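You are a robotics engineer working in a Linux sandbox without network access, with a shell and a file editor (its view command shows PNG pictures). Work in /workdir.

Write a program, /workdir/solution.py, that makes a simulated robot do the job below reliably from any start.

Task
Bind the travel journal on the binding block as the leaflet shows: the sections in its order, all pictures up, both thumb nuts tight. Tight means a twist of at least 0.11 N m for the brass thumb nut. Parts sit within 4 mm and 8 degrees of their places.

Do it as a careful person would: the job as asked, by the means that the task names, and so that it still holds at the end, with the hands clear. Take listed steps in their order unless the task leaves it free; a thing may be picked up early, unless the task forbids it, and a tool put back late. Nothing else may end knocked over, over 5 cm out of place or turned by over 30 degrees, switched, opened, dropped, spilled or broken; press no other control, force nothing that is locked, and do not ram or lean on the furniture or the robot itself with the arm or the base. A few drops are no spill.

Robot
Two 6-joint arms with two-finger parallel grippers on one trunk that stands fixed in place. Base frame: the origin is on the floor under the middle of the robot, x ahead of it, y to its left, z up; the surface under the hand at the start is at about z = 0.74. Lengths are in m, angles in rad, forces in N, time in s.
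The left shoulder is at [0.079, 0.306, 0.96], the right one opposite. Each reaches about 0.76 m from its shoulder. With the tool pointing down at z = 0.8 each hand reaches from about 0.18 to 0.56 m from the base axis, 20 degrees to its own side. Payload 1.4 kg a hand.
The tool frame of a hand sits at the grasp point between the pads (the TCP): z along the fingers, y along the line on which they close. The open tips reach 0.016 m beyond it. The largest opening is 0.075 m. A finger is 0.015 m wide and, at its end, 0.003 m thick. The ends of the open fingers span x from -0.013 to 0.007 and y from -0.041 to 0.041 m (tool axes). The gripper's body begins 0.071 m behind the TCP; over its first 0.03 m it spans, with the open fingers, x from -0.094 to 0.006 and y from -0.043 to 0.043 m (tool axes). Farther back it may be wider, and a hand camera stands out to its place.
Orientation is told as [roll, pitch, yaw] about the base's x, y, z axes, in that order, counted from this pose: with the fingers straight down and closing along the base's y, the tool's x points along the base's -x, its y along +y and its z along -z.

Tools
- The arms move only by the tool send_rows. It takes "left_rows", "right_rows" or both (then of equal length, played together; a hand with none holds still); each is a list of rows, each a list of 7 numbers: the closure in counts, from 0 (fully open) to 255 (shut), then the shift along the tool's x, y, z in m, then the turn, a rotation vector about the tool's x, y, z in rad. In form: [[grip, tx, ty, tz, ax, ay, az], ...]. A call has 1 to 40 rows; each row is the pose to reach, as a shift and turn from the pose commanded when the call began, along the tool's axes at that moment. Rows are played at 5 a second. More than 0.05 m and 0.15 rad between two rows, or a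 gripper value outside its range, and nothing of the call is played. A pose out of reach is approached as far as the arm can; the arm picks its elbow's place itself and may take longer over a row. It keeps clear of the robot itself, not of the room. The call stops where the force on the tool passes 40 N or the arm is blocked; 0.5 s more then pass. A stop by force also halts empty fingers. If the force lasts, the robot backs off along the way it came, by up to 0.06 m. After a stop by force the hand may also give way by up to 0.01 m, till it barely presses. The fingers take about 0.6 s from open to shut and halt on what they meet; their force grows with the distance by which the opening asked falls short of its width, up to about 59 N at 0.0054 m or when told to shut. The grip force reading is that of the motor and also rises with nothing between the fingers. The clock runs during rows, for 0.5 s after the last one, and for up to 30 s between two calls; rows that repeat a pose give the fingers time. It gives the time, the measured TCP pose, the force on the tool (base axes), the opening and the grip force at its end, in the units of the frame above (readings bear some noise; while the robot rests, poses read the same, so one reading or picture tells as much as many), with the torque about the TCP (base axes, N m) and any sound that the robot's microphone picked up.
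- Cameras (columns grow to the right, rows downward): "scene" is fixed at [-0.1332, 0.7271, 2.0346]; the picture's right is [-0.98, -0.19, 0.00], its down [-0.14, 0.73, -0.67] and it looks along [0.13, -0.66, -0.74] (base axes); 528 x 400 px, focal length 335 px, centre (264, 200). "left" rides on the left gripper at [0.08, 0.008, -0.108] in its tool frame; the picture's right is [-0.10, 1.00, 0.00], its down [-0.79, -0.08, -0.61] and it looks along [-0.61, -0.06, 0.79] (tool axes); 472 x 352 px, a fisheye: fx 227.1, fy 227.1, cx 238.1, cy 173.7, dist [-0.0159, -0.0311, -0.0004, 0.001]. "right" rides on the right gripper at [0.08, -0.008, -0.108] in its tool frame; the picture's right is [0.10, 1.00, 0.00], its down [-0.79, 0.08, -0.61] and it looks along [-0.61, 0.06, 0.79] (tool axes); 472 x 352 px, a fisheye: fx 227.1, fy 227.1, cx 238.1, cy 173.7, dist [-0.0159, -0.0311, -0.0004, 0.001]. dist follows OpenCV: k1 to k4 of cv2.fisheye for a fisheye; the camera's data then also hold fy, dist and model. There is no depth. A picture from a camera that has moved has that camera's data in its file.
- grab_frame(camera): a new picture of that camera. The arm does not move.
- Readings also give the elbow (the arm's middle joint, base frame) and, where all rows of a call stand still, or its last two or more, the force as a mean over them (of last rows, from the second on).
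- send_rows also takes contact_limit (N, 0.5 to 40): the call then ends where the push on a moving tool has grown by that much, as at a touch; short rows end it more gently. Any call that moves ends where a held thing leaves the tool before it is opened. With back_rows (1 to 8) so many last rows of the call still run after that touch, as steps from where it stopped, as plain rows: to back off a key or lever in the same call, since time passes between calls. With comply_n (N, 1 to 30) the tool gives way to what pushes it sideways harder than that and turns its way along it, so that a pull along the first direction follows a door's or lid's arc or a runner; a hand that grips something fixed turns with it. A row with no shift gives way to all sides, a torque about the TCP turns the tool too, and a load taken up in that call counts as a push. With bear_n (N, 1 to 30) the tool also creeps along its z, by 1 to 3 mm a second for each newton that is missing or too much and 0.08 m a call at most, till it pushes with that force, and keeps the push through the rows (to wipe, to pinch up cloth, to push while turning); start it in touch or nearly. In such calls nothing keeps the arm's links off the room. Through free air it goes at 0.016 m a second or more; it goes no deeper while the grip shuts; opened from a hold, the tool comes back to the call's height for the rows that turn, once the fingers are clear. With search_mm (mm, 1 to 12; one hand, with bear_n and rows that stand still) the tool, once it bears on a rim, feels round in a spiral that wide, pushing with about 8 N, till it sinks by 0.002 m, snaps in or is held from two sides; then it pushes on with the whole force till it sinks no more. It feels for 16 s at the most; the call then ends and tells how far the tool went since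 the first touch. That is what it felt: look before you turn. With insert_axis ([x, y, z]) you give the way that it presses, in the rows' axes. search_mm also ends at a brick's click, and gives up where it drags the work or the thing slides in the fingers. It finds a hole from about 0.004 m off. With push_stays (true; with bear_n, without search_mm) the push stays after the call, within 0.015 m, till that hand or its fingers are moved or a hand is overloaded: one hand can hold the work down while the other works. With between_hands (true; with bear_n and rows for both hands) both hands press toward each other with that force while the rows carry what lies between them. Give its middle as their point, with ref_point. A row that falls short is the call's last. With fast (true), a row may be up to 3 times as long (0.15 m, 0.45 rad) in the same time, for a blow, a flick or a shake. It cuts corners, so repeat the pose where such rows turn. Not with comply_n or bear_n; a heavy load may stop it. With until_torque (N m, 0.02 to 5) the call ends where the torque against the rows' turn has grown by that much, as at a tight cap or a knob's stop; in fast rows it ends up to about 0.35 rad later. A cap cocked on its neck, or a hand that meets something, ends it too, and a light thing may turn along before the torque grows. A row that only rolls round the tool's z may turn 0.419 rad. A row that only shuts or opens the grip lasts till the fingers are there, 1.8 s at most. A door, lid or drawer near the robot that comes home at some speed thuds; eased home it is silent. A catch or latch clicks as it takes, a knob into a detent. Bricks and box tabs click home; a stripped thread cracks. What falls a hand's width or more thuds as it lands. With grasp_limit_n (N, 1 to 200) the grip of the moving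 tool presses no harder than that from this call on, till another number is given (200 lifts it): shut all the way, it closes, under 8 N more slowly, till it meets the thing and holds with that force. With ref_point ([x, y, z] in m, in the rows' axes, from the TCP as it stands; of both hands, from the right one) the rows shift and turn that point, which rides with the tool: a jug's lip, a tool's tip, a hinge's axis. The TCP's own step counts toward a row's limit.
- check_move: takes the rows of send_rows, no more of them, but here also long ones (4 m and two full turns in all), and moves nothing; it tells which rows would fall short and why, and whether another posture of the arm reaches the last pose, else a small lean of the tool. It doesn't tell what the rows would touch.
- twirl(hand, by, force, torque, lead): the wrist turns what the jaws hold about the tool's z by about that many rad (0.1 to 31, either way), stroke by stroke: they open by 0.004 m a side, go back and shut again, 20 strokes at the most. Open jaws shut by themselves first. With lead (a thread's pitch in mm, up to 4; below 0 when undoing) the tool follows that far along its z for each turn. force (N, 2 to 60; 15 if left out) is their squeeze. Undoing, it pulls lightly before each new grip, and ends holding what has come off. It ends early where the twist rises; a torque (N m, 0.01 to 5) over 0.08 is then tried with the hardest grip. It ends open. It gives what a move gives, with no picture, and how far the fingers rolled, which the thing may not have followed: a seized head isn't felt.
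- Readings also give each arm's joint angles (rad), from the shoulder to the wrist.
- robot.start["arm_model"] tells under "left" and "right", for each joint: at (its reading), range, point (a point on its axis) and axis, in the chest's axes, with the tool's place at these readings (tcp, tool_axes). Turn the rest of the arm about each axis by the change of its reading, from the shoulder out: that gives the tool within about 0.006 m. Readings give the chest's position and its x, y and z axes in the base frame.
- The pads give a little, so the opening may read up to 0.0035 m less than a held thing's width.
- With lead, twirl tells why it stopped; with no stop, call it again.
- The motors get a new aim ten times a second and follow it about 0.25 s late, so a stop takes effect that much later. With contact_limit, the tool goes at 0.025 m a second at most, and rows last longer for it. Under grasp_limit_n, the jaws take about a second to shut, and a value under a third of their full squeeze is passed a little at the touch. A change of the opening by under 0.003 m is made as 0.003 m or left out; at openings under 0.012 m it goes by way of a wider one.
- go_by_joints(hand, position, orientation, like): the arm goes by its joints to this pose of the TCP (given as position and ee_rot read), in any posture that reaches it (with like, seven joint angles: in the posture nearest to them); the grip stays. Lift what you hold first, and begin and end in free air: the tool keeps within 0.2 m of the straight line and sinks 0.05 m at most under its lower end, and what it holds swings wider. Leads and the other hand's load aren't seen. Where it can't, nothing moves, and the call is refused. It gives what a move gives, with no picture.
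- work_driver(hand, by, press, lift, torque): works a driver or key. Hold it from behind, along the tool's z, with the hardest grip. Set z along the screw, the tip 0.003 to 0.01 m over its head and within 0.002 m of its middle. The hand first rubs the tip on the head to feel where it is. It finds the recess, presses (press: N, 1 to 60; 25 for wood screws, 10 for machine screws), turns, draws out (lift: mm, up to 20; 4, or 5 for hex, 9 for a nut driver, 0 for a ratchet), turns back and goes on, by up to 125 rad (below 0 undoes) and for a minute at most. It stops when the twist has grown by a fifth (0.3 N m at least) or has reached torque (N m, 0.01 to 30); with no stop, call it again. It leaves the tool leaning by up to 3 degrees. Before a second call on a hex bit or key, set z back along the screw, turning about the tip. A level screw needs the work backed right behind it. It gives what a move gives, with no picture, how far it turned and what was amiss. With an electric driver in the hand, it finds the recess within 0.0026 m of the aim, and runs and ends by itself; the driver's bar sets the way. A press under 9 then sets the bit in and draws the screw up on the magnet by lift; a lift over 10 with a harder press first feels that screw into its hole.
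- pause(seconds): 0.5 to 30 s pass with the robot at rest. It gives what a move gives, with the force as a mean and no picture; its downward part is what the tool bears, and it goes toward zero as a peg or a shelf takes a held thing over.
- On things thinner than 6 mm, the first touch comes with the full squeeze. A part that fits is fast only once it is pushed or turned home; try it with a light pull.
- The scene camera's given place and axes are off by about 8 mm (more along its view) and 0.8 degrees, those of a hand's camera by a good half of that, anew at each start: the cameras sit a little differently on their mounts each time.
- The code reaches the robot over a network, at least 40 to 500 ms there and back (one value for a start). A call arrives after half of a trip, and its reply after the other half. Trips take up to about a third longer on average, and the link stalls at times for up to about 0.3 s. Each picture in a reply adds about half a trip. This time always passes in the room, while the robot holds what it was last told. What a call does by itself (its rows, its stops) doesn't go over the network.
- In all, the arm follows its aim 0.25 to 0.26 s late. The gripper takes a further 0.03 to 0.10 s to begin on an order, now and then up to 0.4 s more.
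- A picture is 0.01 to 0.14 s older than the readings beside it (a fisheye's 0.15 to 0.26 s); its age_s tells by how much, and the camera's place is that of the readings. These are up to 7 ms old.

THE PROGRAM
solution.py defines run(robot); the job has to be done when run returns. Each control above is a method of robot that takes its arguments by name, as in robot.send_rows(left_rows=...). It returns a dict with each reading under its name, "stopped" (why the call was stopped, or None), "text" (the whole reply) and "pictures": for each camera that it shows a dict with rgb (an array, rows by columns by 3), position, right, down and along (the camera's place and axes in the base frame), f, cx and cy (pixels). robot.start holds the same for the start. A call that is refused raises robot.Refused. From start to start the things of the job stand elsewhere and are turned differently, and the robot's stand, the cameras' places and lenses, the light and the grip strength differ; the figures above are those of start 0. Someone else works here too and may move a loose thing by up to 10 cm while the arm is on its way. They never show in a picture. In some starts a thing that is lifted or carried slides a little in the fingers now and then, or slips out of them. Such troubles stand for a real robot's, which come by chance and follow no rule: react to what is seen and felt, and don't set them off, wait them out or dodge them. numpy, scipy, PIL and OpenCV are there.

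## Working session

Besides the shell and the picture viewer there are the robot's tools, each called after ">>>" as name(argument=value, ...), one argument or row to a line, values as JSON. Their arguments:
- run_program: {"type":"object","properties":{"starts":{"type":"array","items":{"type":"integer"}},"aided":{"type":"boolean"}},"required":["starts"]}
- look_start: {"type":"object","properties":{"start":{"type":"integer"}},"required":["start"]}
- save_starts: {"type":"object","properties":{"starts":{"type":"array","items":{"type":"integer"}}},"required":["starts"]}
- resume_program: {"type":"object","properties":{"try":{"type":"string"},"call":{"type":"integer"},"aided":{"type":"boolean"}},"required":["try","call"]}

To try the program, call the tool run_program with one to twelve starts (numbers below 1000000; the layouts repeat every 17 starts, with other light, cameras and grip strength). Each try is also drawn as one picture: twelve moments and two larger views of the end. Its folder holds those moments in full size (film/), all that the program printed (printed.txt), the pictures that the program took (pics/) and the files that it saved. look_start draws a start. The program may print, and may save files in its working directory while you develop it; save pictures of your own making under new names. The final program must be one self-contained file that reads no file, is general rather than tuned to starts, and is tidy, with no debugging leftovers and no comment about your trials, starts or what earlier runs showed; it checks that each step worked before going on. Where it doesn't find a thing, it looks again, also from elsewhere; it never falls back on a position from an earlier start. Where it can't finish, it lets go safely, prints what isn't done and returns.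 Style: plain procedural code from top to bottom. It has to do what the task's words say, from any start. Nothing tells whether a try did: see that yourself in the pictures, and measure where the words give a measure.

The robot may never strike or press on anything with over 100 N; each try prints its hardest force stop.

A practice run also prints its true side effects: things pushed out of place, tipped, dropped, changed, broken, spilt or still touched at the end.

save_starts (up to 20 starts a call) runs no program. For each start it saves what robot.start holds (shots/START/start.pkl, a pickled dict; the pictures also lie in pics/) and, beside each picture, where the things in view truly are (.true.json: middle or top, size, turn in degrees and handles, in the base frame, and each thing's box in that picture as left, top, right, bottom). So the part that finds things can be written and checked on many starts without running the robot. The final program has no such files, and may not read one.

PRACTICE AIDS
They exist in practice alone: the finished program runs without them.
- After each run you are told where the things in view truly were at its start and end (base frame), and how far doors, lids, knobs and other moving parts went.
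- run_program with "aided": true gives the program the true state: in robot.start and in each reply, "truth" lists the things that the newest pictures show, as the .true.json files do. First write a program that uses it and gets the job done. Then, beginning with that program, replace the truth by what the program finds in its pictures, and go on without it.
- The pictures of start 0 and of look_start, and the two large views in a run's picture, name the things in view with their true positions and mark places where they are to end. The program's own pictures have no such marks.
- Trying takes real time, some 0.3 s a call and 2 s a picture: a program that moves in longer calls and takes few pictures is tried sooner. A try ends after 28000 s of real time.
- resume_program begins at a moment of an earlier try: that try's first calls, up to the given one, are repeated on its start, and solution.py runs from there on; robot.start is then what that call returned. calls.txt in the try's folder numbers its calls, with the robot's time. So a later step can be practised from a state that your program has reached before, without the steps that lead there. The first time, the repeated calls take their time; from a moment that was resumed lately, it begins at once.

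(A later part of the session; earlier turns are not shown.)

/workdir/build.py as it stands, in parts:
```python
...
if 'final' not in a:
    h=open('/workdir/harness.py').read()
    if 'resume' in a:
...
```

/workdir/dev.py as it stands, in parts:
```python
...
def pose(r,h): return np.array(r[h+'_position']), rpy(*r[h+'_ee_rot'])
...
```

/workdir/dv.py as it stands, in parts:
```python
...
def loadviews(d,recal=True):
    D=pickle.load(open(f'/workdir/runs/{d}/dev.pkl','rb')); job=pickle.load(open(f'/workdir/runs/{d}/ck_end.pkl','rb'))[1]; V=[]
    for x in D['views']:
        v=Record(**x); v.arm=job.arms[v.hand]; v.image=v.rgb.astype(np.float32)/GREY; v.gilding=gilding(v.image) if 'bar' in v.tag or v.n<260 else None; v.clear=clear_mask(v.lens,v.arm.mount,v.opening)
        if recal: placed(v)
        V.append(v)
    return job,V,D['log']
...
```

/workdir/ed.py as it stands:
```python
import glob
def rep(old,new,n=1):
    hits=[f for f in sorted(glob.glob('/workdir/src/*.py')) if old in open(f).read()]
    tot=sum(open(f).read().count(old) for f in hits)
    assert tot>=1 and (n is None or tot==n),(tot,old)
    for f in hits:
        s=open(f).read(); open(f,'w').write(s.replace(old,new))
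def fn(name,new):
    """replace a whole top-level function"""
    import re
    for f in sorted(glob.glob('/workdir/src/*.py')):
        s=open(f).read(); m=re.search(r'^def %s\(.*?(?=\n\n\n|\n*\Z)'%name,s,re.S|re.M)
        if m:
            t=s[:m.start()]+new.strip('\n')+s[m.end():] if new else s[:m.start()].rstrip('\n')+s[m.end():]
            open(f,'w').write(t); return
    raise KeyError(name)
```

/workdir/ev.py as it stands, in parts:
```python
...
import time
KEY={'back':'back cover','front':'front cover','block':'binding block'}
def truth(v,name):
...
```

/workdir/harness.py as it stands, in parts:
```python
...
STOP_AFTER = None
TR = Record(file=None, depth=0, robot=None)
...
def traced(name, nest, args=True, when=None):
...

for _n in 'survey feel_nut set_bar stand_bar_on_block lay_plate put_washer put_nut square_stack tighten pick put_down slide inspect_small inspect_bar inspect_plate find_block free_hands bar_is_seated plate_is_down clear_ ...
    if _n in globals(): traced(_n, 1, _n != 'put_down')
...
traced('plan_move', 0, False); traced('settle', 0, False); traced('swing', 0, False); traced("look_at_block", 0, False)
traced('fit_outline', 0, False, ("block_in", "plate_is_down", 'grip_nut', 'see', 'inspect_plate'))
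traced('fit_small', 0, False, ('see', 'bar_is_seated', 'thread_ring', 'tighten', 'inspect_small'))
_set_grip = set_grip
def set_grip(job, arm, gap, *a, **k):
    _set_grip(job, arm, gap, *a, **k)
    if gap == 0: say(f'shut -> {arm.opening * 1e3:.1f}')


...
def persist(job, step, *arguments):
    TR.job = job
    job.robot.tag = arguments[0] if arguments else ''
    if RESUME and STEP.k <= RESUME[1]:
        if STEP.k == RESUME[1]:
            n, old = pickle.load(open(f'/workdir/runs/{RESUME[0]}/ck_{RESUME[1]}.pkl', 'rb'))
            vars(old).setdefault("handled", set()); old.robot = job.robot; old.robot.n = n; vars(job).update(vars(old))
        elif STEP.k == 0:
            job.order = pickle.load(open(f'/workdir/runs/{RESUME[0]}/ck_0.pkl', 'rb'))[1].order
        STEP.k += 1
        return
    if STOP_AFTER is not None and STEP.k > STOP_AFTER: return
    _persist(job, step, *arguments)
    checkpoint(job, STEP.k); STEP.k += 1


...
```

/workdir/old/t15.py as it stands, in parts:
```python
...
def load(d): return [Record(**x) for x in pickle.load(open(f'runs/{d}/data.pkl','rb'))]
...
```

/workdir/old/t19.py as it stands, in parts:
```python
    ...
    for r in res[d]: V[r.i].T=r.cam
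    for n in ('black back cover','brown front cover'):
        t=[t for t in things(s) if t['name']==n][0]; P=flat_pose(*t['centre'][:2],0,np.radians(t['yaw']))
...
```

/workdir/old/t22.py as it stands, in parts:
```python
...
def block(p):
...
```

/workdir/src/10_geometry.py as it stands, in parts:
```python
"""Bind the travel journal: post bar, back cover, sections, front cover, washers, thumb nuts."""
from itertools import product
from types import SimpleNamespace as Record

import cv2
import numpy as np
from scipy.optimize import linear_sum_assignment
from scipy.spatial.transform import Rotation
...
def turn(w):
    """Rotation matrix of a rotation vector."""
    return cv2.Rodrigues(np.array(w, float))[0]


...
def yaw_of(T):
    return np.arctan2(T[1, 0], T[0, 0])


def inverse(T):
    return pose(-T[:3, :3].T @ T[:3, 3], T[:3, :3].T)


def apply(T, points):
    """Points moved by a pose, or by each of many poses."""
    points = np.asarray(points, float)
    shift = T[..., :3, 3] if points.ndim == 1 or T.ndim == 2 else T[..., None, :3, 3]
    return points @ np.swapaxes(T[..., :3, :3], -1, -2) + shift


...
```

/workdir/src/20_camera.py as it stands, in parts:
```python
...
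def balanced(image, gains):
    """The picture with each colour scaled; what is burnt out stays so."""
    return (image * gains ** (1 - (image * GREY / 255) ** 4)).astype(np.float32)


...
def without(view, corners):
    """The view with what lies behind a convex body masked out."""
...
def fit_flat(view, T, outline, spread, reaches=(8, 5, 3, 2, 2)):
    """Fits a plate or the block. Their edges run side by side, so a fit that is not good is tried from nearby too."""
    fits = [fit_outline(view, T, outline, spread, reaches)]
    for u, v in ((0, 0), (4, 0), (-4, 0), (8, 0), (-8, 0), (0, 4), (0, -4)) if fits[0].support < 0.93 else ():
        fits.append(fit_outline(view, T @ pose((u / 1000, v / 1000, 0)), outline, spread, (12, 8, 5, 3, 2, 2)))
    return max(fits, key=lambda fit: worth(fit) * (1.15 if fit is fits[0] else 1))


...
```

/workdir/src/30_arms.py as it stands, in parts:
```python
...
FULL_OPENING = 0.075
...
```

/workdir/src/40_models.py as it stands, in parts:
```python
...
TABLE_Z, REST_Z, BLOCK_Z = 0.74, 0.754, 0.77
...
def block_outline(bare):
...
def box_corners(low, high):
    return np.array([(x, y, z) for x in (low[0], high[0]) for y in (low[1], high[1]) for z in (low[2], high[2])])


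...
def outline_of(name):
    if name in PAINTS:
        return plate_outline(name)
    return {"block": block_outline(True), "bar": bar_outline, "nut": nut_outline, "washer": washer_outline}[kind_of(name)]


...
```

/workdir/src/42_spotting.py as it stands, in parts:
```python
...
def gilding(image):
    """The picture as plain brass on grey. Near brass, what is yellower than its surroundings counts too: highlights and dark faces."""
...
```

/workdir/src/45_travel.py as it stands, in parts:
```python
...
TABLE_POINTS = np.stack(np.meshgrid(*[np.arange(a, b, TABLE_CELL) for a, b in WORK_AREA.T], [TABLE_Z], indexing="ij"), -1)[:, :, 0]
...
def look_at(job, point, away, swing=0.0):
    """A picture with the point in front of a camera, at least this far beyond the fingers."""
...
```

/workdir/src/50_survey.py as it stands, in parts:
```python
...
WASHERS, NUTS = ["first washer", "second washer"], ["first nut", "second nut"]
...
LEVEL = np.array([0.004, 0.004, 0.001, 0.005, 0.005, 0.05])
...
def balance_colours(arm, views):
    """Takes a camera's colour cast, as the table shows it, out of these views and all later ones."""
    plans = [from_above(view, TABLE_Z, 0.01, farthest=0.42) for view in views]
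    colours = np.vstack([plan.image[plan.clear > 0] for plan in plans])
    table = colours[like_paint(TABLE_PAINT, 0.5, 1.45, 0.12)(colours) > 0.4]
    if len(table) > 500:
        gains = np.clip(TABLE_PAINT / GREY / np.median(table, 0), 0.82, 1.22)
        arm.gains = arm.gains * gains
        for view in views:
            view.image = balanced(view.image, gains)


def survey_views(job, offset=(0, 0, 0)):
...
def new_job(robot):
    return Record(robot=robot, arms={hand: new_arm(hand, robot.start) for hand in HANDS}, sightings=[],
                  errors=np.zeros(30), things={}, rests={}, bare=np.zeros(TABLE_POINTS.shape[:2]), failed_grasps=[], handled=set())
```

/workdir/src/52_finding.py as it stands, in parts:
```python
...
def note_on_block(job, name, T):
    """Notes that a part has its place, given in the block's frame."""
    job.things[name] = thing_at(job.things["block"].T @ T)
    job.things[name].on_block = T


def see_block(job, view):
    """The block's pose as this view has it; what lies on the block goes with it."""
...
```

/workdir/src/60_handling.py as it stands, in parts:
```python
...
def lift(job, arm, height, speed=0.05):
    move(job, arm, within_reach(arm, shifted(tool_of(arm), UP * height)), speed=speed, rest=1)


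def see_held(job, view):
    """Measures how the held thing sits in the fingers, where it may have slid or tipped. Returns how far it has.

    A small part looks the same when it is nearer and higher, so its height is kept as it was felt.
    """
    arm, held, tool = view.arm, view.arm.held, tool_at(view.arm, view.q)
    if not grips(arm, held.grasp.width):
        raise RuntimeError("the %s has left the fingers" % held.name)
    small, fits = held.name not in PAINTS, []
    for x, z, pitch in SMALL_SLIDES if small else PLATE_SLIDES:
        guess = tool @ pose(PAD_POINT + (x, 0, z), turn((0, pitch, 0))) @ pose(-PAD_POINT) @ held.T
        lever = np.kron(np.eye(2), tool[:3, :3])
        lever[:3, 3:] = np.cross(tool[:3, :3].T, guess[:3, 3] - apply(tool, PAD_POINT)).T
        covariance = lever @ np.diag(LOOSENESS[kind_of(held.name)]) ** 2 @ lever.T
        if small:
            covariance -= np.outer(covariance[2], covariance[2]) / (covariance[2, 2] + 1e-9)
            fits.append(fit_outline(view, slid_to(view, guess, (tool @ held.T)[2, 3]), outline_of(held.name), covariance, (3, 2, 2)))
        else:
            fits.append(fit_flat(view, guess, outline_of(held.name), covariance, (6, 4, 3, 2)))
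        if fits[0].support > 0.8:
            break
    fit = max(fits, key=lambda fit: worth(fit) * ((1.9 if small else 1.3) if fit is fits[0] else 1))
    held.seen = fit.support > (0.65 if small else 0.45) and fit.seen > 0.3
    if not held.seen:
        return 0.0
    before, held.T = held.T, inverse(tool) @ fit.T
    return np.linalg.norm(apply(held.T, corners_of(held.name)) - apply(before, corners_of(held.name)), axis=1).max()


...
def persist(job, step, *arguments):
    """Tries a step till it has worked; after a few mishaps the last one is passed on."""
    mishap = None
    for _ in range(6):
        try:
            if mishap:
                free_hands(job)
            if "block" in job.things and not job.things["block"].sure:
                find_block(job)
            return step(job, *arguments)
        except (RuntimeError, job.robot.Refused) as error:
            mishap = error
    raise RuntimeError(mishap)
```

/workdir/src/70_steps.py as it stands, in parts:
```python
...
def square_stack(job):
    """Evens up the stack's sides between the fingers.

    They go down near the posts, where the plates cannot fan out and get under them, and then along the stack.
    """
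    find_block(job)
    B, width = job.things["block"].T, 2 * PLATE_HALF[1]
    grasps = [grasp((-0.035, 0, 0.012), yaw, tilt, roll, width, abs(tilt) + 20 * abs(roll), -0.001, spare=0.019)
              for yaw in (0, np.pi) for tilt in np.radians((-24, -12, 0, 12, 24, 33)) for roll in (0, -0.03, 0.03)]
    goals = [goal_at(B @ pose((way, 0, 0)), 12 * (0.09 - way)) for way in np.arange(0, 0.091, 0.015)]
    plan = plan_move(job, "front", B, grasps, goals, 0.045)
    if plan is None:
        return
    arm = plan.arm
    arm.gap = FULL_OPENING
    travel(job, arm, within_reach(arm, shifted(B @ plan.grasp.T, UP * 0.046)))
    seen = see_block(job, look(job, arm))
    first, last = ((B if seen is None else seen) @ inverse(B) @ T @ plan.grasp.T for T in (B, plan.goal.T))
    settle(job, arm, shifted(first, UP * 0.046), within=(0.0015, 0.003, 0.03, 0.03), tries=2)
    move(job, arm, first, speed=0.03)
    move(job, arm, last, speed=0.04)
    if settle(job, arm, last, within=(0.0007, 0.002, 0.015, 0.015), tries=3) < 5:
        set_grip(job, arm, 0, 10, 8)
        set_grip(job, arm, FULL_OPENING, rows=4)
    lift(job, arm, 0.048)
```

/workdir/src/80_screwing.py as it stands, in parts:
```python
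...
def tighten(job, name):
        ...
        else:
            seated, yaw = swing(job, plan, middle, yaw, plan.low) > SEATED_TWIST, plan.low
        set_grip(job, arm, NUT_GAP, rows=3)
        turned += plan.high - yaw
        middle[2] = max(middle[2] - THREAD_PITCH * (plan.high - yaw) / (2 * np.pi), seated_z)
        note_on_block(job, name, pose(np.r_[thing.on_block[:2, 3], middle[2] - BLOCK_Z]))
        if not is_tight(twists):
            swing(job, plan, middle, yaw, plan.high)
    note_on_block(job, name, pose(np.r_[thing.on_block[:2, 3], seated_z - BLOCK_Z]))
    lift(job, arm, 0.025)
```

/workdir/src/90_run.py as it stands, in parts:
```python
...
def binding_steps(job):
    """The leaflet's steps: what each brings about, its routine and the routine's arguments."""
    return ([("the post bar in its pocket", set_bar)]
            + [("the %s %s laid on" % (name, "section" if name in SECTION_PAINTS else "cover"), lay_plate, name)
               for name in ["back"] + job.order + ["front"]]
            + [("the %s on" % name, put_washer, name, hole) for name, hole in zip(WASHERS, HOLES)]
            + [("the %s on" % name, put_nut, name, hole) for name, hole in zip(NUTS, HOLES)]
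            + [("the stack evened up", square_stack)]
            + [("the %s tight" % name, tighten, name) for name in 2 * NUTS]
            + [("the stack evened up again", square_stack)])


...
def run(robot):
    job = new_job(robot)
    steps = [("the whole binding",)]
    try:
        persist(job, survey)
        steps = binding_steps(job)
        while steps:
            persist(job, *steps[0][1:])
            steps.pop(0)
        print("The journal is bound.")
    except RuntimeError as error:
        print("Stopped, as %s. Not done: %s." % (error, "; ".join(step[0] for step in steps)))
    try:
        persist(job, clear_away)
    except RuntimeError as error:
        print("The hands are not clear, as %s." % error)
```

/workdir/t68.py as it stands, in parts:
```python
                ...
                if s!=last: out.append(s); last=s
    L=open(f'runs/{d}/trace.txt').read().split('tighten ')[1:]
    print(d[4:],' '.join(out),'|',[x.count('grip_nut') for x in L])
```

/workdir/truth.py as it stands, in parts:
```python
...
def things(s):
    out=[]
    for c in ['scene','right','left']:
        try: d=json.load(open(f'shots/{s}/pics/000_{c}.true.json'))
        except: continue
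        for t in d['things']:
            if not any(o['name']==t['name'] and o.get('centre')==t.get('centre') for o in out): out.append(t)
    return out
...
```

```bash
cd /workdir && cat > t86.py <<'E'
from dv import *
import os
for d in sorted(glob.glob('runs/039_*')+glob.glob('runs/038_*')):
    d=d[5:]
    if not os.path.exists(f'runs/{d}/ck_21.pkl'): continue
    job,V,log=loadviews(d,False); n0=pickle.load(open(f'runs/{d}/ck_15.pkl','rb'))[0]; n1=pickle.load(open(f'runs/{d}/ck_20.pkl','rb'))[0]
    s=''
    for v in V:
        if v.n>n0 and (v.tag.startswith('square') or (v.n>n1 and v.tag.startswith('look_at'))):
            B0=v.things['block']; clear=without(v,apply(B0,box_corners((-0.087,-0.031,0),(0.087,0.031,0.039))))
            b=fit_flat(clear,B0,block_outline(False),LEVEL); seat=pose((0,0,0.039))
            f=fit_flat(v,b.T@seat,outline_of('front'),np.array([.003,.003,.001,.005,.005,.05]))
            rel=inverse(b.T)@f.T
            tr={t['name']:t for t in v.truth or []}; bt,ft=tr.get('binding block'),tr.get('brown front cover')
            tv=(turn((0,0,-yaw_of(B0)))@np.subtract(ft['centre'],bt['centre']))[:2]*1e3 if bt and ft else (np.nan,np.nan)
            s+=f" | {v.tag[:2]} {b.support:.1f}/{b.seen:.1f} {f.support:.1f}/{f.seen:.1f} {rel[0,3]*1e3:4.1f},{rel[1,3]*1e3:4.1f} t{tv[1]:4.1f}"
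    sh=[l.split()[-1] for l in open(f'runs/{d}/trace.txt') if 'shut' in l and int(l.split()[0])>n0 and float(l.split()[-1])>30]
    print(d[-7:],s,sh)
E
python t86.py
```

```text
start68  | sq 1.0/0.2 0.9/0.9 -2.0,-1.8 t-0.0 | lo 1.0/0.5 0.6/1.0 -0.1,-2.8 t-2.1 | sq 0.0/0.0 0.9/0.9 -1.9,-3.4 t-2.1 ['56.3', '56.0']
start70  | sq 0.0/0.0 0.9/0.7  2.8, 1.2 t 0.0 | lo 1.0/0.6 0.7/1.0 -0.9,-1.8 t-1.1 | sq 0.0/0.0 0.8/0.7  1.9,-0.8 t-1.1 ['55.9', '55.9']
start71  | sq 1.0/0.3 0.8/1.0  0.3, 5.6 t 4.0 | lo 1.0/0.4 0.8/1.0 -0.9,-2.2 t-2.1 | sq 1.0/0.3 0.9/1.0  0.1,-0.8 t-2.1 ['55.8', '55.8']
start73  | sq 1.0/0.4 0.8/1.0 -0.2, 0.4 t-1.0 | lo 1.0/0.5 0.7/1.0 -1.0,-2.4 t-2.0 | sq 1.0/0.3 0.9/1.0 -0.0,-0.8 t-2.0 ['56.0', '55.9']
start75  | sq 1.0/0.2 0.9/0.8  1.9, 0.7 t 0.1 | lo 1.0/0.6 0.7/1.0 -0.7,-4.9 t-5.1 | sq 1.0/0.2 0.9/0.8  1.4,-4.0 t-5.1 ['56.1', '55.9']
start76  | sq 1.0/0.3 0.8/1.0 -2.1,-0.3 t-1.0 | lo 1.0/0.6 0.8/1.0 -0.5,-1.7 t-1.0 | sq 1.0/0.3 0.8/1.0  0.2,-0.4 t-1.0 ['56.0', '55.9']
start77  | sq 1.0/0.3 0.8/1.0 -1.2, 0.1 t-2.0 | lo 0.9/0.5 0.8/1.0 -0.3,-1.4 t-2.0 | sq 1.0/0.3 0.8/1.0 -2.4,-0.0 t-2.0 ['56.0', '56.1']
start80  | sq 1.0/0.4 0.8/1.0  0.0, 0.8 t-1.0 | lo 1.0/0.4 0.7/1.0 -1.7,-3.2 t-3.0 | sq 1.0/0.4 0.8/1.0 -0.1,-1.3 t-3.0 ['55.9', '55.9']
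start81  | sq 0.9/0.1 0.8/0.8 -4.7,-1.2 t-1.0 | lo 0.9/0.5 0.9/1.0 -2.5,-4.4 t-2.0 | sq 1.0/0.5 0.9/0.8 -0.6,-1.5 t-2.0 ['55.9', '55.9']
start83  | sq 0.0/0.0 0.8/0.8  0.6, 0.5 t-2.1 | lo 1.0/0.6 0.8/1.0 -0.6,-0.8 t-0.2 | sq 0.9/0.2 0.8/0.8 -0.5, 0.0 t-0.2 ['55.9', '56.1']
start85  | sq 0.0/0.0 0.8/0.9  0.2,-0.3 t 0.0 | lo 0.9/0.6 0.7/1.0 -0.5,-2.5 t-2.0 | sq 0.0/0.0 0.9/0.8 -1.2,-2.4 t-2.0 ['56.0', '56.0']
start87  | sq 0.0/0.0 0.9/0.7  2.1,-0.1 t-2.0 | lo 1.0/0.6 0.6/1.0 -0.7,-4.0 t-3.1 | sq 0.0/0.0 0.9/0.7  1.8,-1.8 t-3.1 ['55.9', '55.9']
start89  | sq 1.0/0.4 0.8/0.9  0.1, 0.4 t 0.0 | lo 0.9/0.4 0.8/1.0 -1.8,-4.0 t-3.0 | sq 1.0/0.3 0.8/0.9 -2.1,-1.6 t-3.0 ['55.8', '55.8']
start90  | sq 1.0/0.2 0.8/0.7  0.6,-0.1 t-1.0 | lo 1.0/0.5 0.8/1.0 -0.9,-2.9 t-3.0 | sq 1.0/0.2 0.8/0.8  0.2,-2.7 t-3.0 ['55.8', '56.2']
start92  | sq 0.0/0.0 0.9/0.8  2.0, 0.8 t-1.0 | lo 1.0/0.6 0.8/1.0 -0.8,-5.7 t-5.1 | sq 0.0/0.0 0.9/0.8  1.4,-2.8 t-5.1 ['55.9', '56.1']
start93  | sq 1.0/0.4 0.8/1.0  1.5,-0.4 t-2.1 | lo 1.0/0.5 0.9/1.0 -0.5,-2.4 t-3.0 | sq 1.0/0.3 0.9/1.0  0.2,-0.9 t-3.0 ['56.2', '56.0']
start95  | sq 0.8/0.2 0.8/0.7  0.0, 0.3 t-1.0 | lo 1.0/0.5 0.8/1.0 -1.2,-3.0 t-2.0 | sq 0.9/0.1 0.9/0.7 -0.0,-0.5 t-2.0 ['55.9', '55.9']
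start97  | sq 1.0/0.4 0.8/0.9 -1.1, 3.8 t 2.0 | lo 1.0/0.4 0.8/1.0 -2.3,-2.4 t-2.0 | sq 1.0/0.3 0.9/0.9 -1.5,-0.3 t-2.0 ['55.9', '55.9']
start98  | sq 1.0/0.1 0.9/0.7  0.5, 0.7 t 0.1 | lo 1.0/0.5 0.9/1.0 -2.8,-3.4 t-1.0 | sq 1.0/0.2 0.8/0.8 -0.7,-0.6 t-1.0 ['55.9', '55.9']
```

```bash
cd /workdir && ls runs/039_start92 runs/039_start92/film | head -50 | tr '\n' ' '; ls runs/039_start92/pics | tail -4; grep -n "" runs/039_start92/calls.txt | tail -3 | cut -c1-200
```

```text
runs/039_start92: calls.txt ck_0.pkl ck_1.pkl ck_10.pkl ck_11.pkl ck_12.pkl ck_13.pkl ck_14.pkl ck_15.pkl ck_16.pkl ck_17.pkl ck_18.pkl ck_19.pkl ck_2.pkl ck_20.pkl ck_21.pkl ck_22.pkl ck_3.pkl ck_4.pkl ck_5.pkl ck_6.pkl ck_7.pkl ck_8.pkl ck_9.pkl ck_end.pkl dev.pkl film film.png pics printed.txt solution.py trace.txt  runs/039_start92/film: 00_0s.png 01_54s.png 02_133s.png 03_228s.png 04_359s.png 05_499s.png 06_773s.png 07_1013s.png 08_1249s.png 09_1542s.png 10_1817s.png 11_2174s.png 894_left.json
894_left.png
897_right.json
897_right.png
845:845 2167.0 s send_rows
846:846 2168.0 s go_by_joints
847:847 2173.8 s send_rows
```

```bash
cd /workdir && cat > e54.py <<'E'
from ed import *
rep('''            view.image = balanced(view.image, gains)
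''','''            view.image = balanced(view.image, gains)
            view.gilding = gilding(view.image)
''')
rep('def see_held(job, view):','def see_held(view):')
rep('see_held(job, ','see_held(',None)
rep('''        set_grip(job, arm, FULL_OPENING, rows=4)
    lift(job, arm, 0.048)
''','''        set_grip(job, arm, FULL_OPENING, rows=4)
    lift(job, arm, 0.048)


def straighten_stack(job):
    """Evens up the stack, which the nuts turn a little with them, and looks whether it lies straight on the block."""
    square_stack(job)
    skews = []
    for swing in (0, 0.75, -0.75):
        view = look_at(job, job.things["front"].T[:3, 3], 0.1, swing)
        B = see_block(job, view)
        fit = fit_flat(view, job.things["front"].T, outline_of("front"), LEVEL)
        if B is not None and fit.support > 0.5:
            skews.append((inverse(B) @ fit.T)[1, 3])
        if len(skews) > 1 and abs(np.mean(skews)) < 0.003:
            return
    if not skews or abs(np.mean(skews)) > 0.0035:
        raise RuntimeError("the stack is not seen to lie straight")
''')
rep('''[("the stack evened up again", square_stack)]''','''[("the stack straight on the block", straighten_stack)]''')
rep('''    note_on_block(job, name, pose(np.r_[thing.on_block[:2, 3], seated_z - BLOCK_Z]))
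    lift(job, arm, 0.025)''','''    note_on_block(job, name, pose(np.r_[thing.on_block[:2, 3], seated_z - BLOCK_Z]))
    job.twists[name] = sorted(twists)[-2]
    lift(job, arm, 0.025)''')
rep('''errors=np.zeros(30), things={}, rests={}, bare=np.zeros(TABLE_POINTS.shape[:2]), failed_grasps=[], handled=set())''',
'''errors=np.zeros(30), things={}, rests={}, bare=np.zeros(TABLE_POINTS.shape[:2]), failed_grasps=[],
                  handled=set(), twists={})''')
rep('''        print("The journal is bound.")''','''        print("The journal is bound. The nuts took %.2f and %.2f N m, as read." % tuple(job.twists[name] for name in NUTS))''')
rep('''except (RuntimeError, job.robot.Refused) as error:''','''except (RuntimeError, LookupError, ValueError, job.robot.Refused) as error:''')
rep('''"""Bind the travel journal: post bar, back cover, sections, front cover, washers, thumb nuts."""
''','''"""Bind the travel journal: post bar, back cover, sections, front cover, washers, thumb nuts.

The hand cameras find the parts by fitting their outlines to the pictures, and the same sightings tell
where the soft arms truly are. Each step is checked by sight or touch and is tried anew after a mishap.
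Poses are 4 x 4 matrices in the base frame; lengths are in m. The steps are listed in binding_steps().
"""
''')
E
python e54.py && sed -i 's/vars(old).setdefault("handled", set());/vars(old).setdefault("twists", {});/; s/square_stack tighten pick/square_stack straighten_stack tighten pick/; s/"block_in", "plate_is_down"/"block_in", "plate_is_down"/' harness.py && python - <<'E'
s=open('/workdir/harness.py').read()
s=s.replace("    TR.job = job\n","    TR.job = job\n    if STOP_AFTER is not None: job.twists = dict.fromkeys(NUTS, 0.0)\n")
s=s.replace("traced('fit_small', 0,","traced('fit_flat', 0, False, ('straighten_stack',)); traced('fit_small', 0,")
open('/workdir/harness.py','w').write(s)
E
cat > wrap.py <<'E'
import ast,glob,io,tokenize
W=120
def wrap_once(src):
    L=src.split('\n'); toks=list(tokenize.generate_tokens(io.StringIO(src).readline)); stack=[]; cands={}; prev=None
    for i,t in enumerate(toks):
        r=t.start[0]-1
        if stack and prev and prev.end[0]==t.start[0] and t.type not in (tokenize.NL,tokenize.COMMENT) and len(L[r])>W and t.string not in ')]}':
            kind=None; spaced=t.start[1]>prev.end[1]
            if t.string=='for': kind=0
            elif t.string in('if','else'): kind=1.2
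            elif t.string in('or','and'): kind=1
            elif prev.string==',': kind=0.5
            elif t.string in('+','-') and spaced and prev.string not in(',','=','in','(') and L[r][t.end[1]]==' ': kind=2
            elif t.string in('*','@','%','/','&') and spaced and prev.string!=',' and L[r][t.end[1]]==' ': kind=3.5
            if kind is not None:
                ind=stack[-1].end[1]; same=stack[-1].start[0]-1==r
                head=L[r][:t.start[1]].rstrip(); tail=' '*ind+L[r][t.start[1]:]
                nxt=L[r+1] if r+1<len(L) else ''
                if len(head)<=W and len(tail)<=W and len(head)>ind+8:
                    cands.setdefault(r,[]).append((4*len(stack)+kind+(3 if len(tail)-ind<14 else 0)-len(head)/200,head,tail))
        if t.type==tokenize.OP and t.string in '([{': stack.append(t)
        if t.type==tokenize.OP and t.string in ')]}': stack.pop()
        prev=t
    for r in sorted(cands,reverse=True):
        _,h,t=min(cands[r]); L[r:r+1]=[h,t]
    return '\n'.join(L)
for f in sorted(glob.glob('src/*.py')):
    s=open(f).read(); n=wrap_once(s); assert ast.dump(ast.parse(s))==ast.dump(ast.parse(n)); open(f,'w').write(n)
E
rm -rf src_pre && cp -r src src_pre && python wrap.py && diff -r src_pre src | grep '^>' | cut -c3-
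```

```text
            step = np.linalg.solve(info + prior,
                                   slopes.T @ (weights * errors) - prior @ np.r_[difference(T, guess), swell])
    return Record(hand=hand, q=q, joints=start[hand + "_joint angles"], play=np.zeros(6), command=tool, calls=0,
                  sense=np.zeros(6),
        (0.006, tips, 0.016), (-0.006, tips, 0.016), (0.006, tips + 0.014, -0.035), (-0.114, 0.045, -0.035),
                                                                    (0.095, 0.012, -0.121),
        reply = job.robot.go_by_joints(hand=arm.hand, position=T[:3, 3].tolist(), orientation=angles.tolist(),
                                       like=list(arm.joints))
            slopes[:, :6] = np.vstack([np.cross(axes, thing[:3, 3] - s.arm.shift - points).T - home[s.arm.hand],
                                       np.transpose(axes)])
             like_paint(np.array(colour), 0.45, 1.6, 0.08, (0, 45, 70, 95, 120))
             for name, colour in MATT_PAINTS.items()}
PICTURES = dict({name: (-0.0225, 0.0783, -0.0203, 0.0203) for name in SECTION_PAINTS},
                front=(0.0377, 0.0725, -0.024, 0.024))
    return {"block": block_outline(True), "bar": bar_outline, "nut": nut_outline,
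            "washer": washer_outline}[kind_of(name)]
    return {name: ((((np.clip(gains * paint + sheens, 0, 255) - colour) / (4 + 0.025 * colour)) ** 2).sum(1)
                   + odd).min()
    fits = [fit for fit in fits if fit.support > 0.6 and fit.seen > 0.55
            and (name == "block" or has_paint(view, fit.T, name))]
    return (step_up((green - 0.68) / 0.06) * step_up((0.92 - green) / 0.06)
            * step_up((0.68 - blue) / 0.1)).astype(np.float32)
    side = project(view, apply(T, side[unit(side) @ unit(eye * (1, 1, 0)) > 0.55, None]
                               + np.outer(np.linspace(-0.004, 0.004, 7), UP)))
    bore, face = (shade(project(view, apply(T, ring(radius, np.copysign(NUT_HEIGHT / 2, eye[2])))))
                  for radius in (0.0013, 0.005))
        merits = np.array([fit.merit ** 3 * (0.5 if kind == "washer" and is_lying(fit.T) else 1)
                           for _, fit in sightings])
             for view in views
             for pixel, area in blobs_of(view, brass_share)[1] + blobs_of(gilded(view), brass_share)[1] if area > 200]
    points = [eye + ray * (z - eye[2]) / ray[2] for eye, ray in lines if ray[2] < -0.3
              for z in TABLE_Z + np.arange(0, 0.1, 0.003)]
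    weights = [sum(np.exp(-0.5 * (np.linalg.norm(np.cross(point - eye, ray)) / 0.006) ** 2) for eye, ray in lines)
               for point in points]
    views = sorted(views, key=lambda view: np.linalg.norm(view.T[:3, 3] - middle)
                   - sample(view.clear, project(view, middle)))[:4]
    for shift, swing, kept in ((18, 0, 300), (8, 20, 120), (4, 20, 60), (3, 20, 40), (2, 12, 30), (2, 12, 20),
                               (1, 6, 12), (1, 4, 6)):
FINGER_HULL = along_lines(np.vstack([FINGER_OUTLINE, FINGER_ROOT, FINGER_OUTLINE[:1], FINGER_OUTLINE[-1:],
                                     FINGER_HEEL]), 0.007)
BODY_CORNERS = np.array([(x, side * y, z) for side in (1, -1)
                         for x, y, z in ((-0.1, 0.044, -0.069), (0.088, 0.022, -0.1))])
TABLE_POINTS = np.stack(np.meshgrid(*[np.arange(a, b, TABLE_CELL) for a, b in WORK_AREA.T], [TABLE_Z], indexing="ij"),
                        -1)[:, :, 0]
        if apply(T, hand_points(FULL_OPENING))[:, 2].min() > TABLE_Z + 0.035 and hand_fits(boxes, T,
                                                                                           FULL_OPENING, 0.015):
        travel(job, arm,
               pose((0.45, 0.41 * side, 1.13), turn((0, 0, yaw * side)) @ turn((0, pitch, 0)) @ TOOL_DOWN), rest=1)
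    fits = [(view, fit_outline(placed(view), T, outline_of(name), CLOSE, (4, 2.5, 2)))
            for view in views if distance(view.T, T) < 0.35]
            job.things[name] = thing_at(levelled(max(group, key=lambda s: s[1].count)[1].T, top_height(name)),
                                        level=True)
            places += [levelled(fit.T @ flat_pose(0, 0, 0, yaw), top_height(name)) for fit in fits if fit
                       for yaw in (0, np.pi)]
        T, sightings = max(((T, sightings_at(views, name, T)) for T in places), key=lambda s: evidence(s[1]),
                           default=(None, []))
    if any((np.abs(apply(inverse(rest), T[:3, 3])[:2]) < rest_boxes(plate)[0][1][:2]).all()
           for plate, rest in job.rests.items()):
    options = [[fit_small(view, T, "bar", (0.001, 0.001, 0.0005, 0.01, 0.01, 0.03)) for view, _ in sightings]
               for T in guesses]
    return max((fit_in_views([view for view, _ in sightings], guess, "washer") for guess in guesses),
               key=lambda fit: fit.merit).T
        fits = [(view, fit_small(view, shifted(stance, fit.T[:3, 3]), "nut", STANDING * (0.5, 0.5, 1, 1, 1, 0.1)))
                for view, fit in sightings]
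            fits += [fit_flat(view, levelled(fit.T, last[2, 3]), outline_of(name), 1.5 * CLOSE)
                     for fit in fits if fit.support > 0.4]
            tops = [floor + thickness(name)
                    for floor in (REST_Z, TABLE_Z) if abs(floor + thickness(name) - T[2, 3]) < 0.0045]
    places += agreed_places([(view, fit) for view in views
                             for fit in spot_on_block(job, past_things(job, view, parts), kind)], kind)[:1]
        views = survey_views(job, (0.05 * (search - 1), 0,
                                   0)) if search else views_round(job, np.r_[last.T[:2, 3], REST_Z])
        clear = without(clear, apply(job.things["block"].T,
                                     box_corners((-0.087, -0.031, 0), (0.087, 0.031, stack_height(job)))))
    return Record(T=T, point=np.array(point, float), width=width, gap=min(width + spare, FULL_OPENING),
                  cost=cost, tilt=tilt)
                grasps.append(grasp((u, 0, 0), yaw, tilt, 0, 2 * PLATE_HALF[1], cost + 3 + 3 * abs(tilt),
                                    0.0005 - thickness(name)))
    both = [grasp((0, 0, 0.04), yaw, tilt, roll, 2 * (POST_Y + POST_RADIUS),
                  abs(tilt - 0.15) + 9 * abs(roll), spare=0.018)
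        holds = [((0, 0, 0.028), 2 * (POST_Y + POST_RADIUS), 0, slight),
                 ((0, 0, BAR_THICKNESS / 2), 2 * BAR_HALF[1], 0.3, slight)]
            at_base = (np.abs(apply(g.T, fingers)[:, ::2] - (0, BAR_THICKNESS / 2)) < (BAR_HALF[0] + 0.004,
                                                                                       0.007)).all(1).any()
    return np.where((room < 0) | grounded, np.inf,
                    0.6 * np.exp(-np.abs(bend) / 0.25) + 0.5 * np.exp(-np.abs(room) / 0.1) + 12 * across)
        costs += 1.5 * near * (np.abs(poses[:, :3, 1] @ failed[:3, 1]) > 0.85) * (poses[:, :3, 2]
                                                                                  @ failed[:3, 2] > 0.97)
                      for low, high in boxes_of(name)
                      for z in np.linspace(low[2], high[2], 2 + int((high[2] - low[2]) / 0.01))])
        leans = [(lean + flip, 3 * abs(lean)) for lean in (0, -0.15, 0.15, -0.3, 0.3)
                 for flip in ((0,) if name == "bar" else (0, np.pi))]
    empty = [rest for rest in job.rests.values()
             if clearance(boxes, apply(rest, patch(-0.085, 0.085, -0.028, 0.028, 0.014) + 0.002 * UP)).min() > 0.005]
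        return [goal_at(rest @ flat_pose(0, 0, thickness(name) + 0.001, yaw), floor=REST_Z) for rest in empty
                for yaw in (0, np.pi)]
    points = list(points[clearance(obstacles(job, [name]), points) > size]) + [rest[:3, 3] + (TRAY_Z - REST_Z) * UP
                                                                               for rest in empty]
    starts = np.array([stop.T @ flat_pose(0, 0, 0, np.pi * (stop.T[2, 0] > 0)) if is_lying(stop.T) else upright(stop.T)
                       for stop in stops])
    places, index = np.unique(np.round(starts[:, :2].reshape(-1, 8), 2), axis=0, return_index=True,
                              return_inverse=True)[1:]
    offsets = [v for u, v,
               _ in (apply(inverse(rest), T[:3, 3]) for rest in job.rests.values()) if abs(u) < 0.025 and abs(v) < 0.1]
    movable = [other for other,
               thing in job.things.items() if racked and other in PAINTS and other != name and thing.on_block is None
               and abs((thing.T[:3, 3] - T[:3, 3]) @ T[:3, 0]) < 0.03
               and 0 < (thing.T[:3, 3] - T[:3, 3]) @ direction < 0.25]
        new = clearance(Record(into=inverse(T)[None], low=corners.min(0) - 0.005, high=corners.max(0) + 0.005),
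                        ahead) > 0
        options = [Record(contact=contact, direction=direction,
                          length=free_way(job, name, contact, direction, length)[0])
            swings = [(price(pushed(T, **vars(way))), way)
                      for way in ways(np.outer((-0.07, 0.07), (1, 0, 0)), directions, min(length, 0.04))
        options += [Record(arm=arm, first=first, last=last,
                           cost=cost + 2 * lean + strain(arm, np.array([first, last]), 0.01, 0).sum())
            fits.append(fit_outline(view, slid_to(view, guess, (tool @ held.T)[2, 3]), outline_of(held.name),
                                    covariance, (3, 2, 2)))
    above = shifted(above, UP * (apply(thing.T, corners_of(name))[:, 2].max() + 0.01
                                 - apply(above, hand_points(g.gap))[:, 2].min()))
        job.things[name] = thing_at(levelled(thing.T, goal.floor + thickness(name)),
                                    level=abs(goal.floor - REST_Z) < 1e-6)
        job.things[name] = thing_at(shifted(stance, UP * (height - stance[2, 3])), goal.floor == BLOCK_Z,
                                    not is_lying(origin))
        way = plan_slide(job, name, lambda T: cost_of(best_plan(T)),
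                         cost_of(plan)) if plan is None or plan.grasp.cost > 1.3 else None
            plan = plan_move(job, held.name, None, [g],
                             spare_places(job, held.name, tool_of(arm) @ held.T), 0.015, [arm])
            verdicts.append(np.linalg.norm(np.cross(foot, ray)) < 0.0018
                            and abs(top @ unit(np.cross(ray, UP))) < 0.0025)
    plan = fetch(job, name, [goal_at(shifted(job.things["block"].T @ seat, UP * 0.013), slant_cost=1)],
                 entry - seat[2, 3] - 0.008)
    plan = fetch(job, name,
                 [goal_at(flat_pose(*spot, yaw), slant_cost=9) for yaw in np.arange(24) * np.pi / 12], half + 0.016)
            able = (room > 0.03) & (joints[:, 2] > JOINT_LOW[2]
                                    + 0.3) & (room_at(arm, shifted(poses, 0.028 * UP), NUT_GAP)[1] > -0.04)
    path = [joints_at(arm, round_nut(middle, yaw, plan.tilt))
            for yaw in np.interp(eased(rows[-1], 1) * rows[-1], rows, yaws)]
    fit = fit_outline(look(job, arm), pose(middle), nut_outline, (0.003, 0.003, 0.0003, 0.003, 0.003, 1),
                      (6, 4, 2.5, 2))
        print("The journal is bound. The nuts took %.2f and %.2f N m, as read."
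              % tuple(job.twists[name] for name in NUTS))
```

```bash
cd /workdir && awk 'length>120{print FILENAME":"FNR": "$0}' src/*.py | cut -c5-
```

```text
30_arms.py:59:     """The joint angles for many poses, and the room that is left there; a millimetre from the body counts as 0.02 rad."""
30_arms.py:83:         arm.joints, arm.opening, arm.twist = reply[hand + "_joint angles"], reply[hand + "_opening"], reply[hand + "_ft_torque"][2]
30_arms.py:92:     """Commands the pose that the arm has, so that the commanded pose is known again: a stop resets it, and it drifts."""
42_spotting.py:32:     """The picture as plain brass on grey. Near brass, what is yellower than its surroundings counts too: highlights and dark faces."""
42_spotting.py:60:     """Where a picture shows a material; the middle pixel of each patch of it nearby, and its area in square millimetres."""
45_travel.py:135:     """Adds a view's votes on where the table is bare; a vote against counts less, as a thing hides more than its foot."""
45_travel.py:166:         costs = bearing(arm, point)[1] + 50 * np.maximum(0.08 - rooms, 0) + 5 * hidden + 3 * np.maximum(-SIDE[arm.hand] * joints[:, 0] - 0.7, 0)
52_finding.py:75:     """A small part's pose, moved to the nearest height at which such a part rests there, unless it leans on something."""
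55_grasps.py:10:     """A tool pose in an upright frame with the pads' ends round a point; the higher fingertip may be set to a height."""
55_grasps.py:53:     """Grasps along the level y axis of a small part that lies on its side; round one post or a ring, they may roll far."""
55_grasps.py:68:             g.T, g.point = inverse(T) @ shifted(g.T, UP * (lowest - apply(g.T, fingers)[:, 2].min())), np.array(point, float)
55_grasps.py:122:     """The cheapest arm, grasp and goal that take a thing from pose T (None if it is held) to one of the goals, or None."""
55_grasps.py:169:     """Goals at which a small part is put down on these points. One that lies may be stood down leaning, or laid anew."""
55_grasps.py:281:     A plate on a short rest cannot go far; one of its ends is swung round instead, if the price of taking it falls by that.
70_steps.py:27:     """Stands the held part at T for a moment, to learn how low it sits in the fingers; by up to doubt the touch may be off."""
70_steps.py:87:     """Pictures of what a hand has just let go, as many as are asked for: first from where it is, then from two sides."""
70_steps.py:236:     """Puts a washer or a nut over a post and lets it go there; half is half its height, and lowest where it comes to rest."""
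```

```bash
cd /workdir && ls && wc -l src/*.py && awk 'length>120{print FILENAME":"FNR": "$0}' src/*.py && cat ed.py && cat build.py
```

```text
__pycache__
a.py
ba.py
build.py
bv.py
bv2.py
bv3.py
camtrue.pkl
cj.py
cols.pkl
crop.py
d1.txt
d2.txt
data.py
dev.py
dry.py
dry.sh
dry2.py
dv.py
e1.py
e10.py
e11.py
e12.py
e13.py
e14.py
e15.py
e16.py
e17.py
e18.py
e2.py
e3.py
e30.py
e4.py
e40.py
e41.py
e42.py
e43.py
e44.py
e45.py
e46.py
e47.py
e48.py
e49.py
e5.py
e50.py
e51.py
e52.py
e53.py
e54.py
e6.py
e7.py
e8.py
e9.py
ed.py
ev.py
ev2.py
fb.pkl
fb.py
fb2.py
fb3.py
fingercal.py
fingercal2.py
fr.py
harness.py
hd.py
keep.py
keep2.py
kin.py
l4.py
l4b.py
lay.pkl
lay.py
lg.py
lint.py
mk72.py
mksurv.py
mont.py
nb.pkl
nb.py
obs.pkl
old
oor.py
ov.py
pics
pl.pkl
pl.py
pl2.py
pl3.py
pl4.py
qs.py
rect.pkl
runs
shots
sight.pkl
solution.py
src
src_bak_035
src_bak_039
src_bak_040
src_bak_042
src_pre
st.sh
start0
surv
sv.py
t1.py
t2.py
t3.py
t30.py
t31.py
t32.py
t33.py
t34.py
t35.py
t36.pkl
t36.py
t4.py
t40.py
t41.py
t42.py
t43.py
t44.py
t45.py
t46.py
t47.py
t48.py
t49.py
t5.py
t50.py
t51.py
t52.py
t53.py
t54.py
t55.py
t56.py
t6.py
t60.py
t61.py
t62.py
t63.py
t64.py
t65.py
t66.py
t67.py
t68.py
t69.py
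t7.py
t70.py
t71.py
t72.py
t73.py
t74.py
t75.py
t76.py
t77.py
t78.py
t79.py
t8.py
t80.py
t81.py
t82.py
t83.py
t84.py
t85.py
t86.py
t9.py
tips.py
tr.sh
truth.py
tt.py
v
vis.py
wrap.py
x1.py
x2.py
x_bar.py
   161 src/10_geometry.py
   322 src/20_camera.py
   301 src/30_arms.py
   237 src/40_models.py
   249 src/42_spotting.py
   177 src/45_travel.py
   189 src/50_survey.py
   280 src/52_finding.py
   335 src/55_grasps.py
   226 src/60_handling.py
   320 src/70_steps.py
   105 src/80_screwing.py
    39 src/90_run.py
  2941 total
src/30_arms.py:59:     """The joint angles for many poses, and the room that is left there; a millimetre from the body counts as 0.02 rad."""
src/30_arms.py:83:         arm.joints, arm.opening, arm.twist = reply[hand + "_joint angles"], reply[hand + "_opening"], reply[hand + "_ft_torque"][2]
src/30_arms.py:92:     """Commands the pose that the arm has, so that the commanded pose is known again: a stop resets it, and it drifts."""
src/42_spotting.py:32:     """The picture as plain brass on grey. Near brass, what is yellower than its surroundings counts too: highlights and dark faces."""
src/42_spotting.py:60:     """Where a picture shows a material; the middle pixel of each patch of it nearby, and its area in square millimetres."""
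src/45_travel.py:135:     """Adds a view's votes on where the table is bare; a vote against counts less, as a thing hides more than its foot."""
src/45_travel.py:166:         costs = bearing(arm, point)[1] + 50 * np.maximum(0.08 - rooms, 0) + 5 * hidden + 3 * np.maximum(-SIDE[arm.hand] * joints[:, 0] - 0.7, 0)
src/52_finding.py:75:     """A small part's pose, moved to the nearest height at which such a part rests there, unless it leans on something."""
src/55_grasps.py:10:     """A tool pose in an upright frame with the pads' ends round a point; the higher fingertip may be set to a height."""
src/55_grasps.py:53:     """Grasps along the level y axis of a small part that lies on its side; round one post or a ring, they may roll far."""
src/55_grasps.py:68:             g.T, g.point = inverse(T) @ shifted(g.T, UP * (lowest - apply(g.T, fingers)[:, 2].min())), np.array(point, float)
src/55_grasps.py:122:     """The cheapest arm, grasp and goal that take a thing from pose T (None if it is held) to one of the goals, or None."""
src/55_grasps.py:169:     """Goals at which a small part is put down on these points. One that lies may be stood down leaning, or laid anew."""
src/55_grasps.py:281:     A plate on a short rest cannot go far; one of its ends is swung round instead, if the price of taking it falls by that.
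src/70_steps.py:27:     """Stands the held part at T for a moment, to learn how low it sits in the fingers; by up to doubt the touch may be off."""
src/70_steps.py:87:     """Pictures of what a hand has just let go, as many as are asked for: first from where it is, then from two sides."""
src/70_steps.py:236:     """Puts a washer or a nut over a post and lets it go there; half is half its height, and lowest where it comes to rest."""
import glob
def rep(old,new,n=1):
    hits=[f for f in sorted(glob.glob('/workdir/src/*.py')) if old in open(f).read()]
    tot=sum(open(f).read().count(old) for f in hits)
    assert tot>=1 and (n is None or tot==n),(tot,old)
    for f in hits:
        s=open(f).read(); open(f,'w').write(s.replace(old,new))
def fn(name,new):
    """replace a whole top-level function"""
    import re
    for f in sorted(glob.glob('/workdir/src/*.py')):
        s=open(f).read(); m=re.search(r'^def %s\(.*?(?=\n\n\n|\n*\Z)'%name,s,re.S|re.M)
        if m:
            t=s[:m.start()]+new.strip('\n')+s[m.end():] if new else s[:m.start()].rstrip('\n')+s[m.end():]
            open(f,'w').write(t); return
    raise KeyError(name)
# build.py [final] | [resume RUN STEP] [stop STEP]
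import glob,sys
s=''.join(open(f).read() for f in sorted(glob.glob('/workdir/src/*.py'))); a=sys.argv[1:]
if 'final' not in a:
    h=open('/workdir/harness.py').read()
    if 'resume' in a:
        i=a.index('resume'); h=h.replace('RESUME = None',f'RESUME = ({a[i+1]!r}, {int(a[i+2])})')
        import pickle; print('call',pickle.load(open(f'/workdir/runs/{a[i+1]}/ck_{a[i+2]}.pkl','rb'))[0])
    if 'stop' in a: h=h.replace('STOP_AFTER = None',f'STOP_AFTER = {int(a[a.index("stop")+1])}')
    if 'drop' in a: h=h.replace('DROP = {}','DROP = '+a[a.index('drop')+1])
    s+='\n'+h
open('/workdir/solution.py','w').write(s); compile(s,'solution.py','exec'); print(len(s.splitlines()),'lines')
```

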